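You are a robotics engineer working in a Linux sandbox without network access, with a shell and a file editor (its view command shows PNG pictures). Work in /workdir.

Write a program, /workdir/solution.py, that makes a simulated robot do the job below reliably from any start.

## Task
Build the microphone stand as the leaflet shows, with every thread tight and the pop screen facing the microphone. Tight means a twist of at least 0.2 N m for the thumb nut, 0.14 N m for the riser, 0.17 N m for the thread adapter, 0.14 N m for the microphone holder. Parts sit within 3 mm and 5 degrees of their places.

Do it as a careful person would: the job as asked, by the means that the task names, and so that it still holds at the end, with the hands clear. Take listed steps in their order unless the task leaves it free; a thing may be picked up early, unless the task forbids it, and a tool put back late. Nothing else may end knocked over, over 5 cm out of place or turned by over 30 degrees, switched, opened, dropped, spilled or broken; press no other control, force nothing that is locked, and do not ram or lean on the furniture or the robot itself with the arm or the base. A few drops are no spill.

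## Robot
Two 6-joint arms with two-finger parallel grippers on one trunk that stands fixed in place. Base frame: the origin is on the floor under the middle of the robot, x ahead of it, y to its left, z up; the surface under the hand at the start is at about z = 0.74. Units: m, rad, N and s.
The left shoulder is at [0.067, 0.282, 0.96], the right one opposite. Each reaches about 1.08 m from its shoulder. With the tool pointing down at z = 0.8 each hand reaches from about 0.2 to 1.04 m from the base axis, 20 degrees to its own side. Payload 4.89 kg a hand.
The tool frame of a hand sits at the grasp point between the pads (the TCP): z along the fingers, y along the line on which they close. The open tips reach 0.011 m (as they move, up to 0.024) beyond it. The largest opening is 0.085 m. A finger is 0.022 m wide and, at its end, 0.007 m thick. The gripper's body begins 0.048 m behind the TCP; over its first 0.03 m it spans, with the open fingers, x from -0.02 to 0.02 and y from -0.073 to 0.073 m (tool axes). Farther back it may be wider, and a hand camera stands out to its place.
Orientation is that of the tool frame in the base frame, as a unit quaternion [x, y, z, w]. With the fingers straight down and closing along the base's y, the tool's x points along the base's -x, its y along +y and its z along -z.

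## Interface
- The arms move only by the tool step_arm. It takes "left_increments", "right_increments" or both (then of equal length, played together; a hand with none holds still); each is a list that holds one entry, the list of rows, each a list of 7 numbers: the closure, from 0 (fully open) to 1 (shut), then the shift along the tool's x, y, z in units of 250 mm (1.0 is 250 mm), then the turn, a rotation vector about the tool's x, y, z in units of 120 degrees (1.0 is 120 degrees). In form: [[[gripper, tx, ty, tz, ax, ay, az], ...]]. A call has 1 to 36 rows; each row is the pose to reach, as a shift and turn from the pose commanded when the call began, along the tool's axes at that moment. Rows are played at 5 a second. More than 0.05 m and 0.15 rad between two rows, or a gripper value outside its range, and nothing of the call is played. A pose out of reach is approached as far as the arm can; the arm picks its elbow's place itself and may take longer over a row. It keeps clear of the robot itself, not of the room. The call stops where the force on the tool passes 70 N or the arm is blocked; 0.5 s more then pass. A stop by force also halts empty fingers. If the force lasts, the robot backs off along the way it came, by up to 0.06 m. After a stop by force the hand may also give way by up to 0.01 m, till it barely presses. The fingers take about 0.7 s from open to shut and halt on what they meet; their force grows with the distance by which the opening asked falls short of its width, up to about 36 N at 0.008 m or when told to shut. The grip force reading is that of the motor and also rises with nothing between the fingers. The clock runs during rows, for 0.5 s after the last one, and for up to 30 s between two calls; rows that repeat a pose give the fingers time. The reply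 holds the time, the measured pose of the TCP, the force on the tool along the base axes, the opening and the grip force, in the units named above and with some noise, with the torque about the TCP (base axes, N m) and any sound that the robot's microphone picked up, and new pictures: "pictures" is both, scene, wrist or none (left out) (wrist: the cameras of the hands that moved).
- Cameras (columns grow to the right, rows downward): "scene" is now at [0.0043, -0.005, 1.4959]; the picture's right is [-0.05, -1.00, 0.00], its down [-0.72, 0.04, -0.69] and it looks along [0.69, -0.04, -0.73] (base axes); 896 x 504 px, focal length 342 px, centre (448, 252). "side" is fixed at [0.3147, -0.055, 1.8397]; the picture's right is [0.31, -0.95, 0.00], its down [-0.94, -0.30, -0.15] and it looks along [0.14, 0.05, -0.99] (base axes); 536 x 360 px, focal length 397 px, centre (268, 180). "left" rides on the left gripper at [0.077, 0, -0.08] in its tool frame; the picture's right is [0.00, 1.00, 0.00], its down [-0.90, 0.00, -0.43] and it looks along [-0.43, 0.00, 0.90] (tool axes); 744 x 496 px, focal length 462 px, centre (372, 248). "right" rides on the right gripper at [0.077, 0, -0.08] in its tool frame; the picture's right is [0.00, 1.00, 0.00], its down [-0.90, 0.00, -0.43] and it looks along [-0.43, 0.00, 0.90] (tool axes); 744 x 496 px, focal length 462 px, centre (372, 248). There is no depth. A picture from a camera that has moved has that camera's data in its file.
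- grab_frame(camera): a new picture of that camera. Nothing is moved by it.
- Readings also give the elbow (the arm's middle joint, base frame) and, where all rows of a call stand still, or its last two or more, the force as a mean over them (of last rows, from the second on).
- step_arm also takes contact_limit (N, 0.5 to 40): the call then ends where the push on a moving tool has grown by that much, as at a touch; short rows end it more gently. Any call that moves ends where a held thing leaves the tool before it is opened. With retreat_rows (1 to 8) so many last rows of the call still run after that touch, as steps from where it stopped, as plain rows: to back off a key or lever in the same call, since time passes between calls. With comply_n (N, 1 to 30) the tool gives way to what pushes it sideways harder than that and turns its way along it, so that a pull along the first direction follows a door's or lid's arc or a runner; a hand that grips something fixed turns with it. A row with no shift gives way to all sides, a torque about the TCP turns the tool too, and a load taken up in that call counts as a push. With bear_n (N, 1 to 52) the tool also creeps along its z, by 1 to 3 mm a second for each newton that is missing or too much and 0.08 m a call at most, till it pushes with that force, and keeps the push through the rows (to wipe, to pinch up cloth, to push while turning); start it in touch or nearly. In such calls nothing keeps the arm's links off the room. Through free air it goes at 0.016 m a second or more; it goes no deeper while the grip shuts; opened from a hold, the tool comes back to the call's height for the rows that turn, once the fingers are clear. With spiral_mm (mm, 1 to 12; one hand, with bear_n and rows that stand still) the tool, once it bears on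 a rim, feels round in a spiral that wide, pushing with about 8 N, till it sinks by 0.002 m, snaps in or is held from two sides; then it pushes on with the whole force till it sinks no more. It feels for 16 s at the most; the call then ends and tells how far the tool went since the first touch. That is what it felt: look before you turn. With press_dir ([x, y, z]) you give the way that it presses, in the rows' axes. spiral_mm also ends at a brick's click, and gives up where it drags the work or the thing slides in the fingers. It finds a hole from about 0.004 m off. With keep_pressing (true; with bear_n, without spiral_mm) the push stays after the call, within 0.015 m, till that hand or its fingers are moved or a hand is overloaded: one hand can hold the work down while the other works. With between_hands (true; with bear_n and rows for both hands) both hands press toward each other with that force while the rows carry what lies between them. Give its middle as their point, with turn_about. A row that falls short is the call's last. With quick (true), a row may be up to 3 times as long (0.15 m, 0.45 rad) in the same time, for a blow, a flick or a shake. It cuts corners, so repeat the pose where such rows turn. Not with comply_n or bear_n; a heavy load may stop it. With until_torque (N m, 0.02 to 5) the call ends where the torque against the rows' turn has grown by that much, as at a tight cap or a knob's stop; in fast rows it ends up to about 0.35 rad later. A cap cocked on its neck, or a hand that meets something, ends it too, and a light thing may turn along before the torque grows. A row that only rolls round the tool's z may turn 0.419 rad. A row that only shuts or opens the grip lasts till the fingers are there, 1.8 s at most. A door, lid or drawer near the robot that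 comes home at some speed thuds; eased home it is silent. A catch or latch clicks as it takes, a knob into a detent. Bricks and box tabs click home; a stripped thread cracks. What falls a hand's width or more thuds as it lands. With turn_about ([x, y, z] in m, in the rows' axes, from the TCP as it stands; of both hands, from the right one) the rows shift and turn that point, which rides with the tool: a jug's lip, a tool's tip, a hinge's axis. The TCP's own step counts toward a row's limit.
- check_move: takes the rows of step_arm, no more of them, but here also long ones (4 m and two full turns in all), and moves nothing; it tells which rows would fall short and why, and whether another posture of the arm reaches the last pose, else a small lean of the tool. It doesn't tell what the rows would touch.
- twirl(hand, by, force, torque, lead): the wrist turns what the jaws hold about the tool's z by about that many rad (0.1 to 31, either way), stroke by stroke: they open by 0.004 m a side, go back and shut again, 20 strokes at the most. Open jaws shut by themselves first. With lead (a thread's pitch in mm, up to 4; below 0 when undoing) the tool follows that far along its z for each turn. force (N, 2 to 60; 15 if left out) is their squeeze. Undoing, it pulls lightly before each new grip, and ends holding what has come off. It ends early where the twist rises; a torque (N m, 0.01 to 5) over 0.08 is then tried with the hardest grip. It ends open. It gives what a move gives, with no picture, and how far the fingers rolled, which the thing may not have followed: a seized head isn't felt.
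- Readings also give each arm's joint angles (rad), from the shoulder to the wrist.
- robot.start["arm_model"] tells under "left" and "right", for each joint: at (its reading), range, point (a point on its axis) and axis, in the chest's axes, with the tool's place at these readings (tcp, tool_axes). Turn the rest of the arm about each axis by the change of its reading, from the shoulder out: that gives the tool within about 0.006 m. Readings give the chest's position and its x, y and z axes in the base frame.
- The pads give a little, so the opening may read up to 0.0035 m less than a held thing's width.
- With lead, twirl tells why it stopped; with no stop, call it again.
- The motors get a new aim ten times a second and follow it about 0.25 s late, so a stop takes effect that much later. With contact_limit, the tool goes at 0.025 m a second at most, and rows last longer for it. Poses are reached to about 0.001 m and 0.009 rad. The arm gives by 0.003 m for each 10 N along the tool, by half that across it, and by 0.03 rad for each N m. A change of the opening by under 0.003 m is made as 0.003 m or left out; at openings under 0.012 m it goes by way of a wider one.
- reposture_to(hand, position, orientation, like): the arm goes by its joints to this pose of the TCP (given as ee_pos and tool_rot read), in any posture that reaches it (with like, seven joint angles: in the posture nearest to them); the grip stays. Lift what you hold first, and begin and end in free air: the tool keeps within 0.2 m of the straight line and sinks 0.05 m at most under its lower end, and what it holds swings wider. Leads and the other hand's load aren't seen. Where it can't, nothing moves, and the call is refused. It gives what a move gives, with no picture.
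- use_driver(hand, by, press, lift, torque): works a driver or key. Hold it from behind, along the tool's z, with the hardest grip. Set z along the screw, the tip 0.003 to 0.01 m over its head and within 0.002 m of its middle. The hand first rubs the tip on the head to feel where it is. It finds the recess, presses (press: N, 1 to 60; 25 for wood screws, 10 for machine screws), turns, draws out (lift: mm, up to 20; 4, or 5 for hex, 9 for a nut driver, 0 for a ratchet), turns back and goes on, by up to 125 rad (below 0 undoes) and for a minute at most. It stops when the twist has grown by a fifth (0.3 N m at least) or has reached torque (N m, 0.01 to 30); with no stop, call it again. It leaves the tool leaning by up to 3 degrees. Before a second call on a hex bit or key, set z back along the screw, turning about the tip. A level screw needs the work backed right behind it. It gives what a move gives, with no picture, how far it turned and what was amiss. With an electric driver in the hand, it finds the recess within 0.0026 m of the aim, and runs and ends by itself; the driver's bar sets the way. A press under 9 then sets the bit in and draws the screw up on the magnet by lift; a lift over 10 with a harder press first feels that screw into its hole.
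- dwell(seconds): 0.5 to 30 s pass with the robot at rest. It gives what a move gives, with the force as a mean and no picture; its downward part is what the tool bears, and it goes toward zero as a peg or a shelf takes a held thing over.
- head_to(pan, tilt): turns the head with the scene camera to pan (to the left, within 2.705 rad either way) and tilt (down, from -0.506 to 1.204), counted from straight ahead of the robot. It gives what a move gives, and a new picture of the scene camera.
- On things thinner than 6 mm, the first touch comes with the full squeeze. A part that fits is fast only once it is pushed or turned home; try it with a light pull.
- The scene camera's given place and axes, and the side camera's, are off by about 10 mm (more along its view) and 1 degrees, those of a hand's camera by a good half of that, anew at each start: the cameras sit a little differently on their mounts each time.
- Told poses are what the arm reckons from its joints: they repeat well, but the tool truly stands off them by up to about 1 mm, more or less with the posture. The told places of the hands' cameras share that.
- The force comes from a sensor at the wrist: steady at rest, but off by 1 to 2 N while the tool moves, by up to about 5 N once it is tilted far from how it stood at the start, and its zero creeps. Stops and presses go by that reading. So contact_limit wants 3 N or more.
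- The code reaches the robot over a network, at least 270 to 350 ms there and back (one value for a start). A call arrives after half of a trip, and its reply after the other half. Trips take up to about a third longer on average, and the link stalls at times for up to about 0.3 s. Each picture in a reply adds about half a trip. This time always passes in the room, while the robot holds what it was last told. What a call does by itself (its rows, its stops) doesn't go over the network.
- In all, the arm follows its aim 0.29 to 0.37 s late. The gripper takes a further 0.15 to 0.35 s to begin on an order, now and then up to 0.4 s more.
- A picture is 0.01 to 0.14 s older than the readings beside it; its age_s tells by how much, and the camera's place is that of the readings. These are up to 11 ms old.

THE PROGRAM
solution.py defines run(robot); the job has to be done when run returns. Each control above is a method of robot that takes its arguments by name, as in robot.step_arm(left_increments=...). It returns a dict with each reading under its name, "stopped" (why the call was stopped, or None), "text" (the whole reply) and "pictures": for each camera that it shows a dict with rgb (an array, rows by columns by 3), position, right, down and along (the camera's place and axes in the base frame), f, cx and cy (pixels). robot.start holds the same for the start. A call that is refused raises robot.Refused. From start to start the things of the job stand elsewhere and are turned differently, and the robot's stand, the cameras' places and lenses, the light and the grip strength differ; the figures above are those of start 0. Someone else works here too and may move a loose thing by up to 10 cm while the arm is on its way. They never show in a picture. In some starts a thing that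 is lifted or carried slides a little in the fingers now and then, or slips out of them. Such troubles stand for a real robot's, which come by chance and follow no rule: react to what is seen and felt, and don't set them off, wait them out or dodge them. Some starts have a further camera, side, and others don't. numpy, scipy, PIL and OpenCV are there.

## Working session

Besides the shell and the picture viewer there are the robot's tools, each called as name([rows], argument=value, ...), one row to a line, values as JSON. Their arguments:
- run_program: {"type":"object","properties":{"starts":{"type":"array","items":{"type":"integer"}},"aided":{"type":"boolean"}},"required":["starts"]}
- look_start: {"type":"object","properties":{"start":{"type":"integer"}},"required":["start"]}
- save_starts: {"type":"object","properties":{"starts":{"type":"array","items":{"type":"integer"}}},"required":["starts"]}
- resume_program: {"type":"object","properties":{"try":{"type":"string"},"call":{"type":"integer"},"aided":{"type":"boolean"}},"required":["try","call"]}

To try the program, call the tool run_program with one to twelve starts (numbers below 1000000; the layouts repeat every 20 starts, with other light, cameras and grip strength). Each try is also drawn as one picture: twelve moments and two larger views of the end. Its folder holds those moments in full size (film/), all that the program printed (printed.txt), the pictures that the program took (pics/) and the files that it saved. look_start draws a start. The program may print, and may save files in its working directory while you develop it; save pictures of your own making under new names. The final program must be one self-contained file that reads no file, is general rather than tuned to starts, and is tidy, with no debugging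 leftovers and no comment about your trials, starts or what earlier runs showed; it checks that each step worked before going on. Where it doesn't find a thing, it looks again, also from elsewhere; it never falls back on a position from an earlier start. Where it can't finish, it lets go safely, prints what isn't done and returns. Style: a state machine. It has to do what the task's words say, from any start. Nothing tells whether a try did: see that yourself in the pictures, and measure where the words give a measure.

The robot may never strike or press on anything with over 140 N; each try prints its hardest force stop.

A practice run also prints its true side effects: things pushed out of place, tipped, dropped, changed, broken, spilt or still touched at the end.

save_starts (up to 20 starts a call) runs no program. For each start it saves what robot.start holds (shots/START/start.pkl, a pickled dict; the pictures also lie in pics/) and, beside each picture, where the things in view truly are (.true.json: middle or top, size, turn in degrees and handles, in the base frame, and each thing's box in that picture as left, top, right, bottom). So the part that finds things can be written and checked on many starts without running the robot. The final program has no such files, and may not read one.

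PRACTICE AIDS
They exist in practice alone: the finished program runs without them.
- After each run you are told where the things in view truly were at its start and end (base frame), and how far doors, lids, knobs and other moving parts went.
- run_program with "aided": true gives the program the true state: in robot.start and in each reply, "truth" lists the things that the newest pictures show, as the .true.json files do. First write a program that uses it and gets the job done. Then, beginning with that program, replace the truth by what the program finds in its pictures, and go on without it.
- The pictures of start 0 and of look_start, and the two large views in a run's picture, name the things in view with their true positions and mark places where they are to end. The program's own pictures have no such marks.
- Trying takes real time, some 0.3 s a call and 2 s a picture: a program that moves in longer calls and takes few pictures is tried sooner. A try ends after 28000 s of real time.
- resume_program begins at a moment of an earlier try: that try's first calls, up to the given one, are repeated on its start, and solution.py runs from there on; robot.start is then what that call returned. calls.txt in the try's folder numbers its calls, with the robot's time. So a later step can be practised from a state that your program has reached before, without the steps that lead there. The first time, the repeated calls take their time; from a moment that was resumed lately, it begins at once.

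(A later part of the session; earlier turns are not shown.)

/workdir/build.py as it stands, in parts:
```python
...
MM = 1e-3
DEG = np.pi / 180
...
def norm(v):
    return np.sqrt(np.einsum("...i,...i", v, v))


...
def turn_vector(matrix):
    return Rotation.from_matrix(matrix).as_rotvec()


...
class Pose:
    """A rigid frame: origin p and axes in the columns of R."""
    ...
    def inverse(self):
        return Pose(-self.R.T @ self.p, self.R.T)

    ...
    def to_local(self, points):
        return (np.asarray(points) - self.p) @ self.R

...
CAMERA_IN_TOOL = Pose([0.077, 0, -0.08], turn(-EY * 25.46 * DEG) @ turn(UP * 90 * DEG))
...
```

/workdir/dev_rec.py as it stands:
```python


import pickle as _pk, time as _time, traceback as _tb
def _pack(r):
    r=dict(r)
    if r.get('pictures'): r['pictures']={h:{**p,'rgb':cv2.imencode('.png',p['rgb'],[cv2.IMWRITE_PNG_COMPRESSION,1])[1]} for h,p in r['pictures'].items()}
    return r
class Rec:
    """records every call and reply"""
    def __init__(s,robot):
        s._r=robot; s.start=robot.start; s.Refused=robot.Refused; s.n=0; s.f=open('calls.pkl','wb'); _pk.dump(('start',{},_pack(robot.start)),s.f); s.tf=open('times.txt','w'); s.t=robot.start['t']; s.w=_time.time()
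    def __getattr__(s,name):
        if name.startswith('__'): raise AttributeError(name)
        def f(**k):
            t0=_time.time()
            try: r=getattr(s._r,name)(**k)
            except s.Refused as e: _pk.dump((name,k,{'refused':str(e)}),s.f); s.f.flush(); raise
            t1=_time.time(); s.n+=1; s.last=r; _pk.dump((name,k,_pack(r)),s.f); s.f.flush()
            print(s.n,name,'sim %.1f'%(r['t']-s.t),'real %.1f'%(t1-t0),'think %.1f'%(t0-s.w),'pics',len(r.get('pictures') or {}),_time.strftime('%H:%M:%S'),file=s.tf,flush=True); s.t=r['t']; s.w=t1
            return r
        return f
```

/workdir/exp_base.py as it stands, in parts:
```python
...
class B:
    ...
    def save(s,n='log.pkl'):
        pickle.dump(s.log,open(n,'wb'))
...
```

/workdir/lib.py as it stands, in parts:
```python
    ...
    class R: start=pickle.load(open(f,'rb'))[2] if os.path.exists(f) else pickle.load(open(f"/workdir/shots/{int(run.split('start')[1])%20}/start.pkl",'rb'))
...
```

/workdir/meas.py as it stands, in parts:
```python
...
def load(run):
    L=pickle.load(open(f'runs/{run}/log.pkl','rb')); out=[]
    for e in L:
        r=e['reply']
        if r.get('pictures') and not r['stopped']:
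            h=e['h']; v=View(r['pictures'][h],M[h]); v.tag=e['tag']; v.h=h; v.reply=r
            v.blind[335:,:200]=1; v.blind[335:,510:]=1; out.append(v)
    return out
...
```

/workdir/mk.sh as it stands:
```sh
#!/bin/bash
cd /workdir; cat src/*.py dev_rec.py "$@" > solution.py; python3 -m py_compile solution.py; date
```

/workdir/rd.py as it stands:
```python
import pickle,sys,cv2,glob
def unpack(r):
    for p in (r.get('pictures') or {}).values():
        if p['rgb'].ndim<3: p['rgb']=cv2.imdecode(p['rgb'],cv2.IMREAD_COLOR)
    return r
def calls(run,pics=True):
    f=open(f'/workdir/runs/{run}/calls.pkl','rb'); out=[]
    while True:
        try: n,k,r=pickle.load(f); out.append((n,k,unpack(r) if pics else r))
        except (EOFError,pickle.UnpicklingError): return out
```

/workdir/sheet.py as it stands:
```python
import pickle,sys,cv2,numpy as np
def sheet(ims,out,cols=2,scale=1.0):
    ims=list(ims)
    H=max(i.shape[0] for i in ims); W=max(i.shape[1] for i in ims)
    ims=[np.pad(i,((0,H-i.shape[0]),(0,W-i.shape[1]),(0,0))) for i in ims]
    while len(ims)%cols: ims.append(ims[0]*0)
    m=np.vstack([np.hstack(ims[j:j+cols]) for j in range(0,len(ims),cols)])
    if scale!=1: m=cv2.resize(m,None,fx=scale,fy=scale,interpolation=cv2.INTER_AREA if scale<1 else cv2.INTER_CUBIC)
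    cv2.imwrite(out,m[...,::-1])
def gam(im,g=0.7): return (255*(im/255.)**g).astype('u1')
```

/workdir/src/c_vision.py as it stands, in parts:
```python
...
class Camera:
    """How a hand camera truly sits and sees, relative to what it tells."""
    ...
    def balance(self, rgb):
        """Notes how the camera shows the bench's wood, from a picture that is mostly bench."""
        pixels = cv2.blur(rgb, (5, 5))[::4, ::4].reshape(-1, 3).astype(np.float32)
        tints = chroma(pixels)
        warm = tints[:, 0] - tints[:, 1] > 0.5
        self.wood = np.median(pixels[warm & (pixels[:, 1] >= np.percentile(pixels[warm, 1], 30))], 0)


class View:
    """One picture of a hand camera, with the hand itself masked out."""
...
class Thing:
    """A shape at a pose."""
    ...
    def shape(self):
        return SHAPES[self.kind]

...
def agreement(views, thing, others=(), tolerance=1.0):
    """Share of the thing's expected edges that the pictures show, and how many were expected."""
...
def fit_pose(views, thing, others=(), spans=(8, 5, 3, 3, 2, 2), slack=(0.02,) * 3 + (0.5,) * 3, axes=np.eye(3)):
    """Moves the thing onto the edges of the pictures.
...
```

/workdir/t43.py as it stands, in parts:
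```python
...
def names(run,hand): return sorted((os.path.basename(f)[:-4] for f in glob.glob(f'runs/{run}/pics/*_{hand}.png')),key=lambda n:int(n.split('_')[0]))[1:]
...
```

save_starts(starts=[1100,1101,1102,1103,1104,1105,1106,1107,1108,1109,1110,1111,1112,1113,1114,1115,1116,1117,1118,1119])

```text
shots/1100: start.pkl, pics/000_scene.true.json, pics/000_right.true.json, pics/000_left.true.json, pics/000_side.true.json
shots/1101: start.pkl, pics/000_scene.true.json, pics/000_right.true.json, pics/000_left.true.json, pics/000_side.true.json
shots/1102: start.pkl, pics/000_scene.true.json, pics/000_right.true.json, pics/000_left.true.json, pics/000_side.true.json
shots/1103: start.pkl, pics/000_scene.true.json, pics/000_right.true.json, pics/000_left.true.json, pics/000_side.true.json
shots/1104: start.pkl, pics/000_scene.true.json, pics/000_right.true.json, pics/000_left.true.json, pics/000_side.true.json
shots/1105: start.pkl, pics/000_scene.true.json, pics/000_right.true.json, pics/000_left.true.json, pics/000_side.true.json
shots/1106: start.pkl, pics/000_scene.true.json, pics/000_right.true.json, pics/000_left.true.json, pics/000_side.true.json
shots/1107: start.pkl, pics/000_scene.true.json, pics/000_right.true.json, pics/000_left.true.json, pics/000_side.true.json
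shots/1108: start.pkl, pics/000_scene.true.json, pics/000_right.true.json, pics/000_left.true.json, pics/000_side.true.json
shots/1109: start.pkl, pics/000_scene.true.json, pics/000_right.true.json, pics/000_left.true.json, pics/000_side.true.json
shots/1110: start.pkl, pics/000_scene.true.json, pics/000_right.true.json, pics/000_left.true.json, pics/000_side.true.json
shots/1111: start.pkl, pics/000_scene.true.json, pics/000_right.true.json, pics/000_left.true.json, pics/000_side.true.json
shots/1112: start.pkl, pics/000_scene.true.json, pics/000_right.true.json, pics/000_left.true.json, pics/000_side.true.json
shots/1113: start.pkl, pics/000_scene.true.json, pics/000_right.true.json, pics/000_left.true.json, pics/000_side.true.json
shots/1114: start.pkl, pics/000_scene.true.json, pics/000_right.true.json, pics/000_left.true.json, pics/000_side.true.json
shots/1115: start.pkl, pics/000_scene.true.json, pics/000_right.true.json, pics/000_left.true.json, pics/000_side.true.json
shots/1116: start.pkl, pics/000_scene.true.json, pics/000_right.true.json, pics/000_left.true.json, pics/000_side.true.json
shots/1117: start.pkl, pics/000_scene.true.json, pics/000_right.true.json, pics/000_left.true.json, pics/000_side.true.json
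shots/1118: start.pkl, pics/000_scene.true.json, pics/000_right.true.json, pics/000_left.true.json, pics/000_side.true.json
shots/1119: start.pkl, pics/000_scene.true.json, pics/000_right.true.json, pics/000_left.true.json, pics/000_side.true.json
```

```bash
cd /workdir && ls shots | wc -l && diff -r src src_v7; cat > t46.py <<'E'
from lib import *
import os
A=[]
for s in sorted(map(int,os.listdir('shots'))):
    if not os.path.exists(f'shots/{s}/start.pkl'): continue
    st=pickle.load(open(f'shots/{s}/start.pkl','rb'))
    for h in ('left','right'):
        p=st['pictures'][h]
        told=Pose(p['position'],Rotation.from_matrix(np.array([p['right'],p['down'],p['along']]).T).as_matrix())
        tool=Pose(st[f'{h}_ee_pos'],Rotation.from_quat(st[f'{h}_tool_rot']).as_matrix())
        d=CAMERA_IN_TOOL.inverse()@tool.inverse()@told
        g=p['rgb'][...,1].astype(np.float32)
        noise=np.median(np.abs(g-cv2.medianBlur(g,3)).ravel()[::3]+0)+np.abs(g-cv2.medianBlur(g,3)).mean()
        A.append([s,h=='right',*d.p*1e3,*turn_vector(d.R)/DEG,p['f'],p['cx'],p['cy'],*p['rgb'].shape[:2],noise,*st['chest position'],st[f'{h}_finger_gap']])
        if np.abs(d.p).max()>0.0013 or norm(turn_vector(d.R))>0.3*DEG or p['f']!=462.1: print(s,h,d.p*1e3,turn_vector(d.R)/DEG,p['f'])
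A=np.array(A); np.set_printoptions(precision=3); print(len(A)); print(A.min(0)); print(A.max(0)); np.save('told.npy',A)
E
OMP_NUM_THREADS=1 python3 t46.py
```

```text
159
diff -r src/c_vision.py src_v7/c_vision.py
26,27c26,27
<         """Finds where on the tool the camera is told to sit, from the tool's positions read with the views."""
<         rows = np.concatenate([np.c_[EX, EY, view.told.R] for view in views])
---
>         """Finds how far along its view the camera is told to sit, from the tool's positions read with the views."""
>         rows = np.concatenate([np.c_[np.eye(3), view.told.z] for view in views])
29c29
<         self.mount = self.mount @ Pose(np.linalg.lstsq(rows, misses, rcond=None)[0][2:])
---
>         self.mount = self.mount @ Pose(UP * np.linalg.lstsq(rows, misses, rcond=None)[0][3])
114 right [-0.6  -4.79 -0.18] [ 0.05 -0.03 -0.03] 462.1
1015 left [-0.3   0.28  3.13] [-0.09  0.06  0.01] 462.1
1017 right [ 0.5  -0.11  1.39] [-0.   -0.08  0.  ] 462.1
1031 left [0.54 0.32 2.59] [-0.04  0.04  0.18] 462.1
1098 right [-0.3  -0.11  5.82] [-0.13  0.01 -0.09] 462.1
1107 left [ 0.06 -1.39 -0.33] [-0.06 -0.08  0.04] 462.1
318
[  0.      0.     -0.939  -4.789  -0.933  -0.167  -0.174  -0.17  462.1   372.    248.    496.    744.      0.318  -0.     -0.      0.96    0.085]
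[1119.       1.       0.9      1.035    5.817    0.112    0.206    0.176  462.1    372.     248.     496.     744.       3.273    0.       0.       0.96     0.085]
```

```bash
cd /workdir && cat > t49.py <<'E'
from lib import *
import os
A=[]
for s in sorted(map(int,os.listdir('shots'))):
    if not os.path.exists(f'shots/{s}/start.pkl'): continue
    st=pickle.load(open(f'shots/{s}/start.pkl','rb'))
    for h in ('left','right'):
        p=st['pictures'][h]; c=Camera(); v=View(p,c,.0852); v.blind[:]=0
        try: c.balance(v.rgb)
        except Exception: c.wood=np.ones(3)
        best=None
        sil=None
        for dx,dy,dz in product((-8,0,8),(-8,0,8),(-8,0,8)):
            t=Thing('pads',v.tool@Pose(np.array([dx,dy,dz])*MM))
            fit_pose([v],t,(),(22,14,8,4,3),(0.01,)*3+(0.02,)*3)
            m=agreement([v],t)[0]
            if best is None or m>best[0]: best=(m,t)
            if m>0.85: break
        m,t=best
        d=CAMERA_IN_TOOL.R.T@(v.tool.to_local(t.middle)-t.shape.middle)
        g=p['rgb'][...,1].astype(np.float32)
        noise=np.abs(g-cv2.medianBlur(g,3)).mean()
        gr=cv2.GaussianBlur(g,(0,0),.7); gm=np.hypot(cv2.Sobel(gr,-1,1,0),cv2.Sobel(gr,-1,0,1)); g2=cv2.GaussianBlur(g,(0,0),2); gm2=np.hypot(cv2.Sobel(g2,-1,1,0),cv2.Sobel(g2,-1,0,1))
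        sharp=np.percentile(gm,99.7)/np.percentile(gm2,99.7)
        A.append([s,h=='right',m,*-d*1e3,c.wood[1],np.log(c.wood[0]/c.wood[1]),np.log(c.wood[2]/c.wood[1]),noise,sharp,(p['rgb']>=254).any(-1).mean()])
A=np.array(A); np.save('cams.npy',A)
E
time OMP_NUM_THREADS=1 python3 t49.py; python3 - <<'E'
import numpy as np
np.set_printoptions(precision=2,suppress=True,linewidth=170)
A=np.load('/workdir/cams.npy'); names='s h match dx dy dz light red blue noise sharp clip'.split()
for k in range(2,12):
    o=np.argsort(A[:,k]); f=lambda i:f"{int(A[i,0])}{'lr'[int(A[i,1])]}:{A[i,k]:.2f}"
    print(names[k],'mean %.2f sd %.2f'%(A[:,k].mean(),A[:,k].std()),'| low',*map(f,o[:5]),'| high',*map(f,o[::-1][:5]))
E
```

```text
match mean 0.90 sd 0.12 | low 7r:0.42 474r:0.46 1052l:0.46 12r:0.47 1046r:0.48 | high 1001l:0.99 16r:0.99 5r:0.99 1050l:0.99 1025l:0.99
dx mean 0.22 sd 3.42 | low 1081l:-9.14 1057l:-8.69 1077r:-8.52 10l:-8.40 1074l:-7.74 | high 1088l:9.96 1103r:9.39 474r:8.81 1020l:8.26 1107r:8.09
dy mean -0.28 sd 3.31 | low 414l:-12.41 1076r:-9.37 1026l:-7.97 1012l:-7.48 1095r:-7.25 | high 1087r:7.65 114r:7.49 1005l:7.32 1043l:7.20 1107l:6.88
dz mean -0.21 sd 6.59 | low 1022r:-14.19 1079r:-13.96 1017r:-13.90 1117r:-13.67 14l:-13.51 | high 12l:16.15 1114r:15.24 1115l:14.35 1086r:13.42 294l:13.24
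light mean 115.87 sd 19.25 | low 12l:61.00 1030l:74.00 1093l:75.00 1047l:76.00 1031l:78.00 | high 1069l:177.00 1090r:161.00 1049l:160.00 1003r:160.00 1049r:160.00
red mean 0.23 sd 0.04 | low 1077l:0.14 1001r:0.14 1035r:0.15 254l:0.15 114r:0.15 | high 1113r:0.42 1034l:0.33 12l:0.32 1098l:0.31 12r:0.31
blue mean -0.48 sd 0.04 | low 1051l:-0.58 1113r:-0.57 1072l:-0.56 1114r:-0.56 12l:-0.56 | high 114l:-0.38 1117l:-0.39 114r:-0.39 1111l:-0.39 1003r:-0.39
noise mean 0.99 sd 0.40 | low 1009r:0.32 1077l:0.35 1034l:0.36 1104l:0.37 1110r:0.37 | high 494r:2.27 1035r:2.16 1012r:2.10 154r:2.09 214r:2.08
sharp mean 1.87 sd 0.17 | low 1073l:1.47 1101l:1.51 1066l:1.54 1021l:1.55 1034l:1.56 | high 494r:2.31 1023r:2.29 154r:2.27 1012r:2.27 294r:2.26
clip mean 0.00 sd 0.00 | low 1119r:0.00 0r:0.00 1l:0.00 1r:0.00 2l:0.00 | high 1039l:0.02 1102l:0.02 1087l:0.02 1060l:0.01 1026l:0.01
real	0m50.174s
user	0m49.432s
sys	0m0.223s
```

```bash
cd /workdir && cat > t50.py <<'E'
import sys,glob,os,cv2
from sheet import *
run,a,b=sys.argv[1],int(sys.argv[2]),int(sys.argv[3]); sc=float(sys.argv[4]) if len(sys.argv)>4 else .4
ims=[]
for f in sorted(glob.glob(f'runs/{run}/pics/*.png')):
    n=os.path.basename(f)[:-4]
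    if a<=int(n.split('_')[0])<=b:
        im=np.ascontiguousarray(gam(cv2.imread(f)[::-1,::-1,::-1])); cv2.putText(im,n,(10,480),0,1.4,(0,255,0),3); ims.append(im)
sheet(ims,'v.png',cols=int(sys.argv[5]) if len(sys.argv)>5 else 5,scale=sc); print(len(ims))
E
ls runs/027_start116/pics/*.png | xargs -n1 basename | sed 's/.png//;s/_left/l/;s/_right/r/' | tr '\n' ' '; echo; ls runs/027_start121/pics/*.png | xargs -n1 basename | sed 's/.png//;s/_left/l/;s/_right/r/' | tr '\n' ' '; echo; grep -n twirl runs/027_start121/calls.txt | cut -d: -f2 | tr '\n' ';'; python3 t50.py 027_start116 34 135 0.36 6
```

```text
000l 000r 000_scene 000_side 001l 002l 005r 007r 010l 011l 013l 015l 019r 020r 022r 024r 028r 030r 031r 035l 036l 038l 042l 047l 052l 054l 059l 064l 065l 070l 075l 079l 083l 088l 092l 101l 102l 103l 107l 111l 116l 118l 128l 129l 130l 133l 138l 142l 143l 148l 152l 156l 160l 166l 167l 171l 177l 178l 183l 188l 189l 190l 194l 200l 205l 206l 208l 211l 217l 223l 226l 230l 244l 247l 251l 265l 268l 272l 286l 290r 294r 301r 302r 303r 307r 311r 322r 325r 329r 335r 338r 342r 353r 356r 360r 371r 374r 378r 382r 385r 389r 397r 398r 399r 402r 406r 410r 413r 418r 422r 437r 
000l 000r 000_scene 000_side 001l 002l 005r 007r 010l 012l 014l 016l 020r 021r 023r 025r 029r 031r 032r 036l 037l 039l 043l 048l 053l 054l 059l 064l 065l 070l 075l 080l 085l 089l 093l 098l 102l 103l 108l 113l 114l 120l 124l 128l 132l 138l 139l 144l 149l 150l 155l 161l 164l 168l 182l 186l 190l 198l 199l 200l 203l 208l 221l 222l 226l 234l 235l 236l 239l 243l 257l 261r 266r 274r 275r 276r 279r 284r 291r 292r 293r 296r 300r 309r 320r 323r 331r 332r 334r 337r 341r 346r 349r 355r 362r 363r 364r 367r 371r 382r 385r 389r 400r 403r 407r 411r 414r 418r 422r 425r 431r 439r 
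141 665.7 s twirl;142 732.9 s twirl;143 770.0 s twirl;175 960.1 s twirl;176 1025.7 s twirl;177 1051.9 s twirl;207 1226.7 s twirl;208 1291.8 s twirl;209 1329.0 s twirl;267 1614.1 s twirl;268 1660.7 s twirl;326 1934.1 s twirl;327 1956.3 s twirl;343 2071.2 s twirl;344 2094.6 s twirl;27
```

View /workdir/v.png

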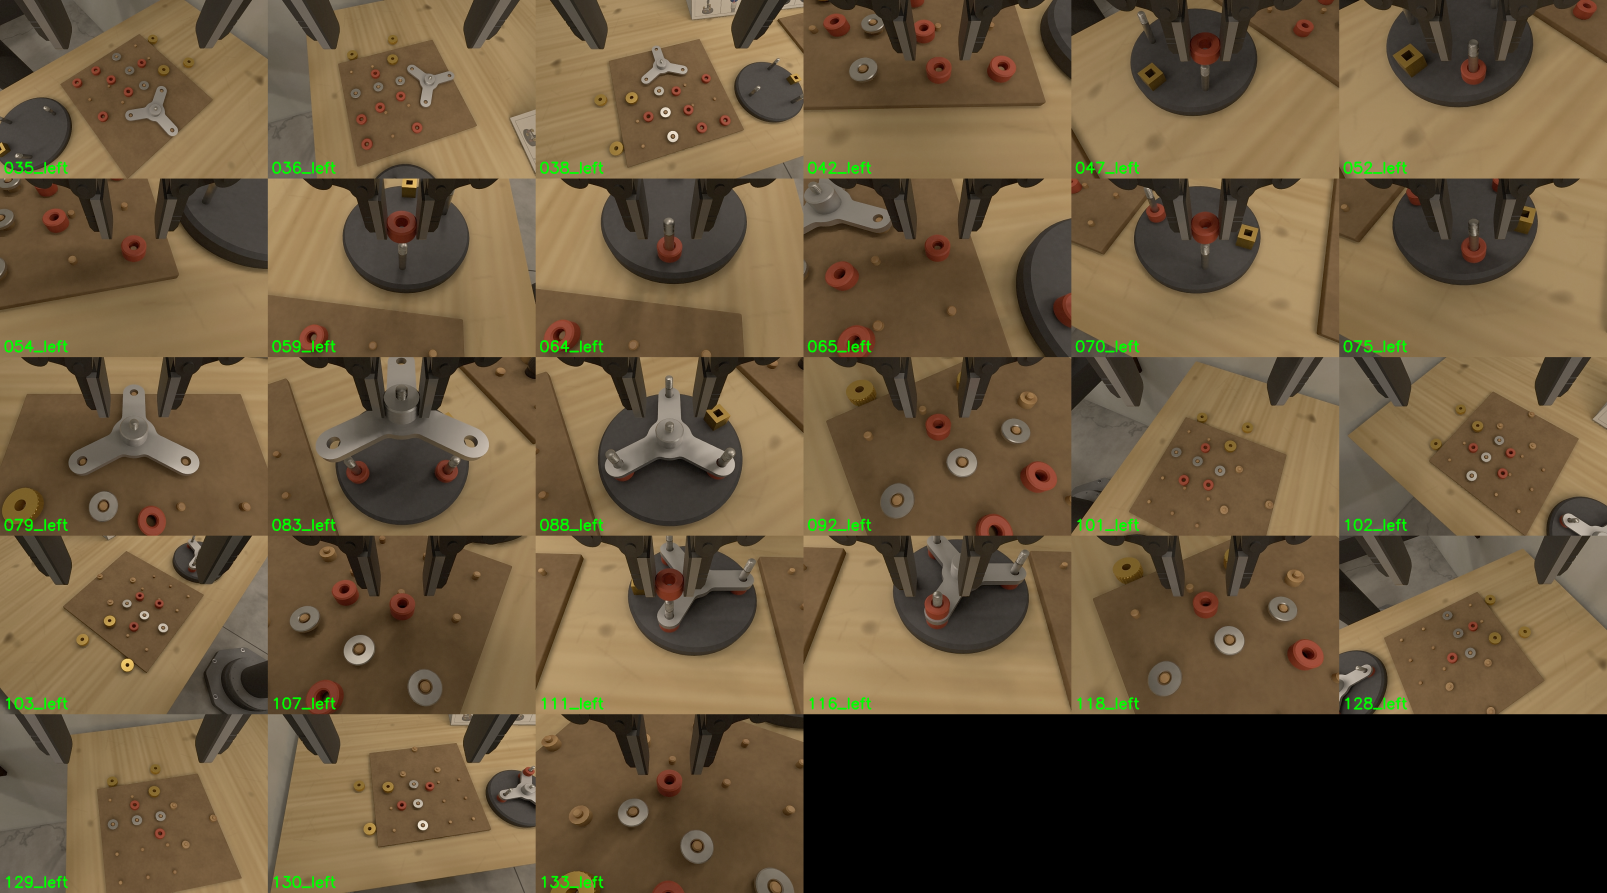

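```bash
cd /workdir && cat dev_log.py | head -60; ./mk.sh dev_log.py dev_mom.py
```

```text
def wrap(angle, period=2 * np.pi): return (angle + period / 2) % period - period / 2

LOG=None; ROBOT=None
def say(*a): print(*[round(float(x),2) if isinstance(x,(float,np.floating)) else x for x in a],file=LOG,flush=True)
np.set_printoptions(precision=1,suppress=True,linewidth=170,legacy='1.25')
def extra(r): return ' | '.join(l for l in r['text'].split('\n') if not l.startswith(('t:','left_','right_','chest','head','left joints','right joints','hardest','stops so')))
NAMES={'bush':'rubber bush','washer':'load washer','nut':'thumb nut','collar':'blue collar','microphone':'grey microphone','windscreen':'blue windscreen','pop screen':'pop screen'}
def true_in_hand(view,load):
    ts=ROBOT.last.get('truth') or []
    if isinstance(ts,dict): ts=ts.get('things',[])
    ts=[t for t in ts if t.get('name')==NAMES.get(load.kind) and 'centre' in t]
    ds=[view.tool.to_local(np.array(t['centre']))-load.middle for t in ts]
    ds=[d for d in ds if norm(d)<.02]
    return f'TRUE {min(ds,key=norm)*1e3}' if ds else ''
def true_of(name,near):
    ts=[t for t in ROBOT.last.get('truth') or [] if t.get('name')==name]
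    return ts and f"TRUE {(np.array(ts[0]['centre'])-near)*1e3} tilt {ts[0]['tilt']}"
def _wrap(owner,name,after,before=None):
    old=getattr(owner,name) if owner else globals()[name]
    def new(*a,**k):
        b=before(*a,**k) if before else None
        r=old(*a,**k); after(r,b,*a,**k); return r
    setattr(owner,name,new) if owner else globals().__setitem__(name,new)
def _d(t): return f'{t.kind[:3]}:{"S"*bool(t.standing)}{t.pose.tilt/DEG:.0f}@{t.middle[0]:.3f},{t.middle[1]:.3f}/{t.match*100:.0f}'
def _state(name):
    old=getattr(Job,name)
    def new(self):
        if name!='choose': say(f'#{ROBOT.n} t{ROBOT.t:.0f} {name.upper()} {self.arm.name[0]}',(f'{self.scene.done}:{self.step.kind}' if self.scene and self.scene.done<len(STEPS) else ''),f'try {self.tries}' if self.tries>1 else '')
        if name=='pick':
            g=self.grip; say('   plan',_d(g.thing),f'cost {g.cost:.1f} lean {lean_of(g.tool)/DEG:.0f} roll {self.arm.linkage.roll(g.tool):.1f} open {g.opening*1e3:.0f} tip {g.hold.to_local(UP*tip_reach(g.part.width*MM))[2]*1e3:.1f}', f'-> {g.place.p[0]:.2f},{g.place.p[1]:.2f} tilt {g.place.tilt/DEG:.0f}' if g.place else '')
        if name=='drag': g=self.grip; say('   plan',_d(g.thing),'on base',self.scene.base.pose.to_local(g.thing.middle)*1e3,'shift',g.shift*1e3,f'lean {lean_of(g.tool)/DEG:.0f}')
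        try: return old(self)
        except Trouble as e: say(f'!! #{ROBOT.n} TROUBLE in {name}:',e); raise
    setattr(Job,name,new)
for _s in State:
    if _s is not State.END: _state(_s.name.lower())
def _a(r,b,self,views,others=(),search=False):
    t=self.base if r else Thing('base',b)
    say('   base',r,'search'*search,(self.base.pose.p-b.p)*1e3,wrap(heading(self.base.pose.R[:,0])-heading(b.R[:,0]))/DEG,'m',self.base.match if r else agreement(views,t,self.stand[1:]+list(others))[0])
_wrap(Scene,'sight_base',_a,lambda self,*a,**k:self.base.pose)
def _a(r,b,self,view,t):
    say('   loose',r,(t.middle-b.to_world(t.shape.middle))*1e3,angle_between(t.pose.z,b.z)/DEG,'m',agreement([view],t,self.things)[0],'of',t.match,'tone',tone_share(view,t,self.things))
_wrap(Scene,'sight_loose',_a,lambda self,view,t:t.pose)
def _a(r,b,self,views,step):
    s=self.seated(step).pose; t=r or Thing(step.kind,s)
    if step.kind=='pop screen': say('   lean',turn_vector(s.R.T@t.pose.R)/DEG,true_of('pop screen',self.seated(step).middle))
    say('   seated',r and (r.pose.p-s.p)*1e3,'m',agreement(views,t,self.things)[0],'tone',tone_share(views[-1],t,self.things),'col',self.column.p[:2]*1e3)
_wrap(Scene,'sight_seated',_a)
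_wrap(Scene,'take_in',lambda r,b,self,views,c:say('   survey',f'{c[0]:.2f},{c[1]:.2f}',len(views),'new',' '.join(_d(t) for t in self.loose if t not in b),'| gone',' '.join(_d(t) for t in b if t not in self.loose),'| missing',dict(self.missing)),lambda self,*a:list(self.loose))
_wrap(None,'sight_load',lambda r,b,view,load:say('   load',(r.pose.p-load.pose.p)*1e3,'tilt',turn_vector(r.pose.R@load.pose.R.T)/DEG,'m',r.match,'SAME'*(r is load),'at',r.pose.p*1e3,true_in_hand(view,r)))
_wrap(None,'calibrate',lambda r,b,views,near:say('   calibrate',r and (r.pose.p*1e3,round(heading(r.pose.R[:,0])/DEG,1),round(r.match,2)),views[0].camera.offset.p*1e3))
_wrap(Arm,'feel',lambda r,b,self,*w,**k:say('   feel',r,(self.pose.p-w[-1].p)*1e3,np.array(self.reading('force')),f'gap {self.gap*1e3:.0f}') if r or self.load else None)
_wrap(Arm,'grip',lambda r,b,self,o:say('   grip',o*1e3,self.gap*1e3,self.reading('grip_force'),(self.pose.p-self.aim.p)*1e3,np.array(self.reading('force'))) if self.gap>o+.002 or self.load else None)
_wrap(Arm,'screw',lambda r,b,self,*a:say('   screw',(self.pose.p-b.p)*1e3,np.array(self.reading('force')),self.reading('moment'),extra(self.reply)),lambda self,*a:self.pose)
_wrap(Arm,'is_held_down',lambda r,b,self:say('   held',r,(ROBOT.prev[self.name+'_ee_pos'][2]-b)*1e3,ROBOT.prev.get(self.name+'_mean force')),lambda self:self.reading('ee_pos')[2])
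_wrap(Arm,'twirl',lambda r,b,self:say('   twirl',r,(self.pose.p-b.p)*1e3,f'gap {self.gap*1e3:.0f}',extra(self.reply)),lambda self,*a:self.pose)
_wrap(Arm,'seek',lambda r,b,self,rad:say('   seek',rad*1e3,(self.pose.p-b.p)*1e3,np.array(self.reading('force')),extra(self.reply)),lambda self,*a:self.pose)
_wrap(Scene,'sight_block',lambda r,b,self,*a:say('   block',(self.in_block(0).p-b.p)*1e3),lambda self,*a:self.in_block(0))
def _c(self,*a,**k): ROBOT.prev=self.reply
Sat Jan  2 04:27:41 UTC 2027
```

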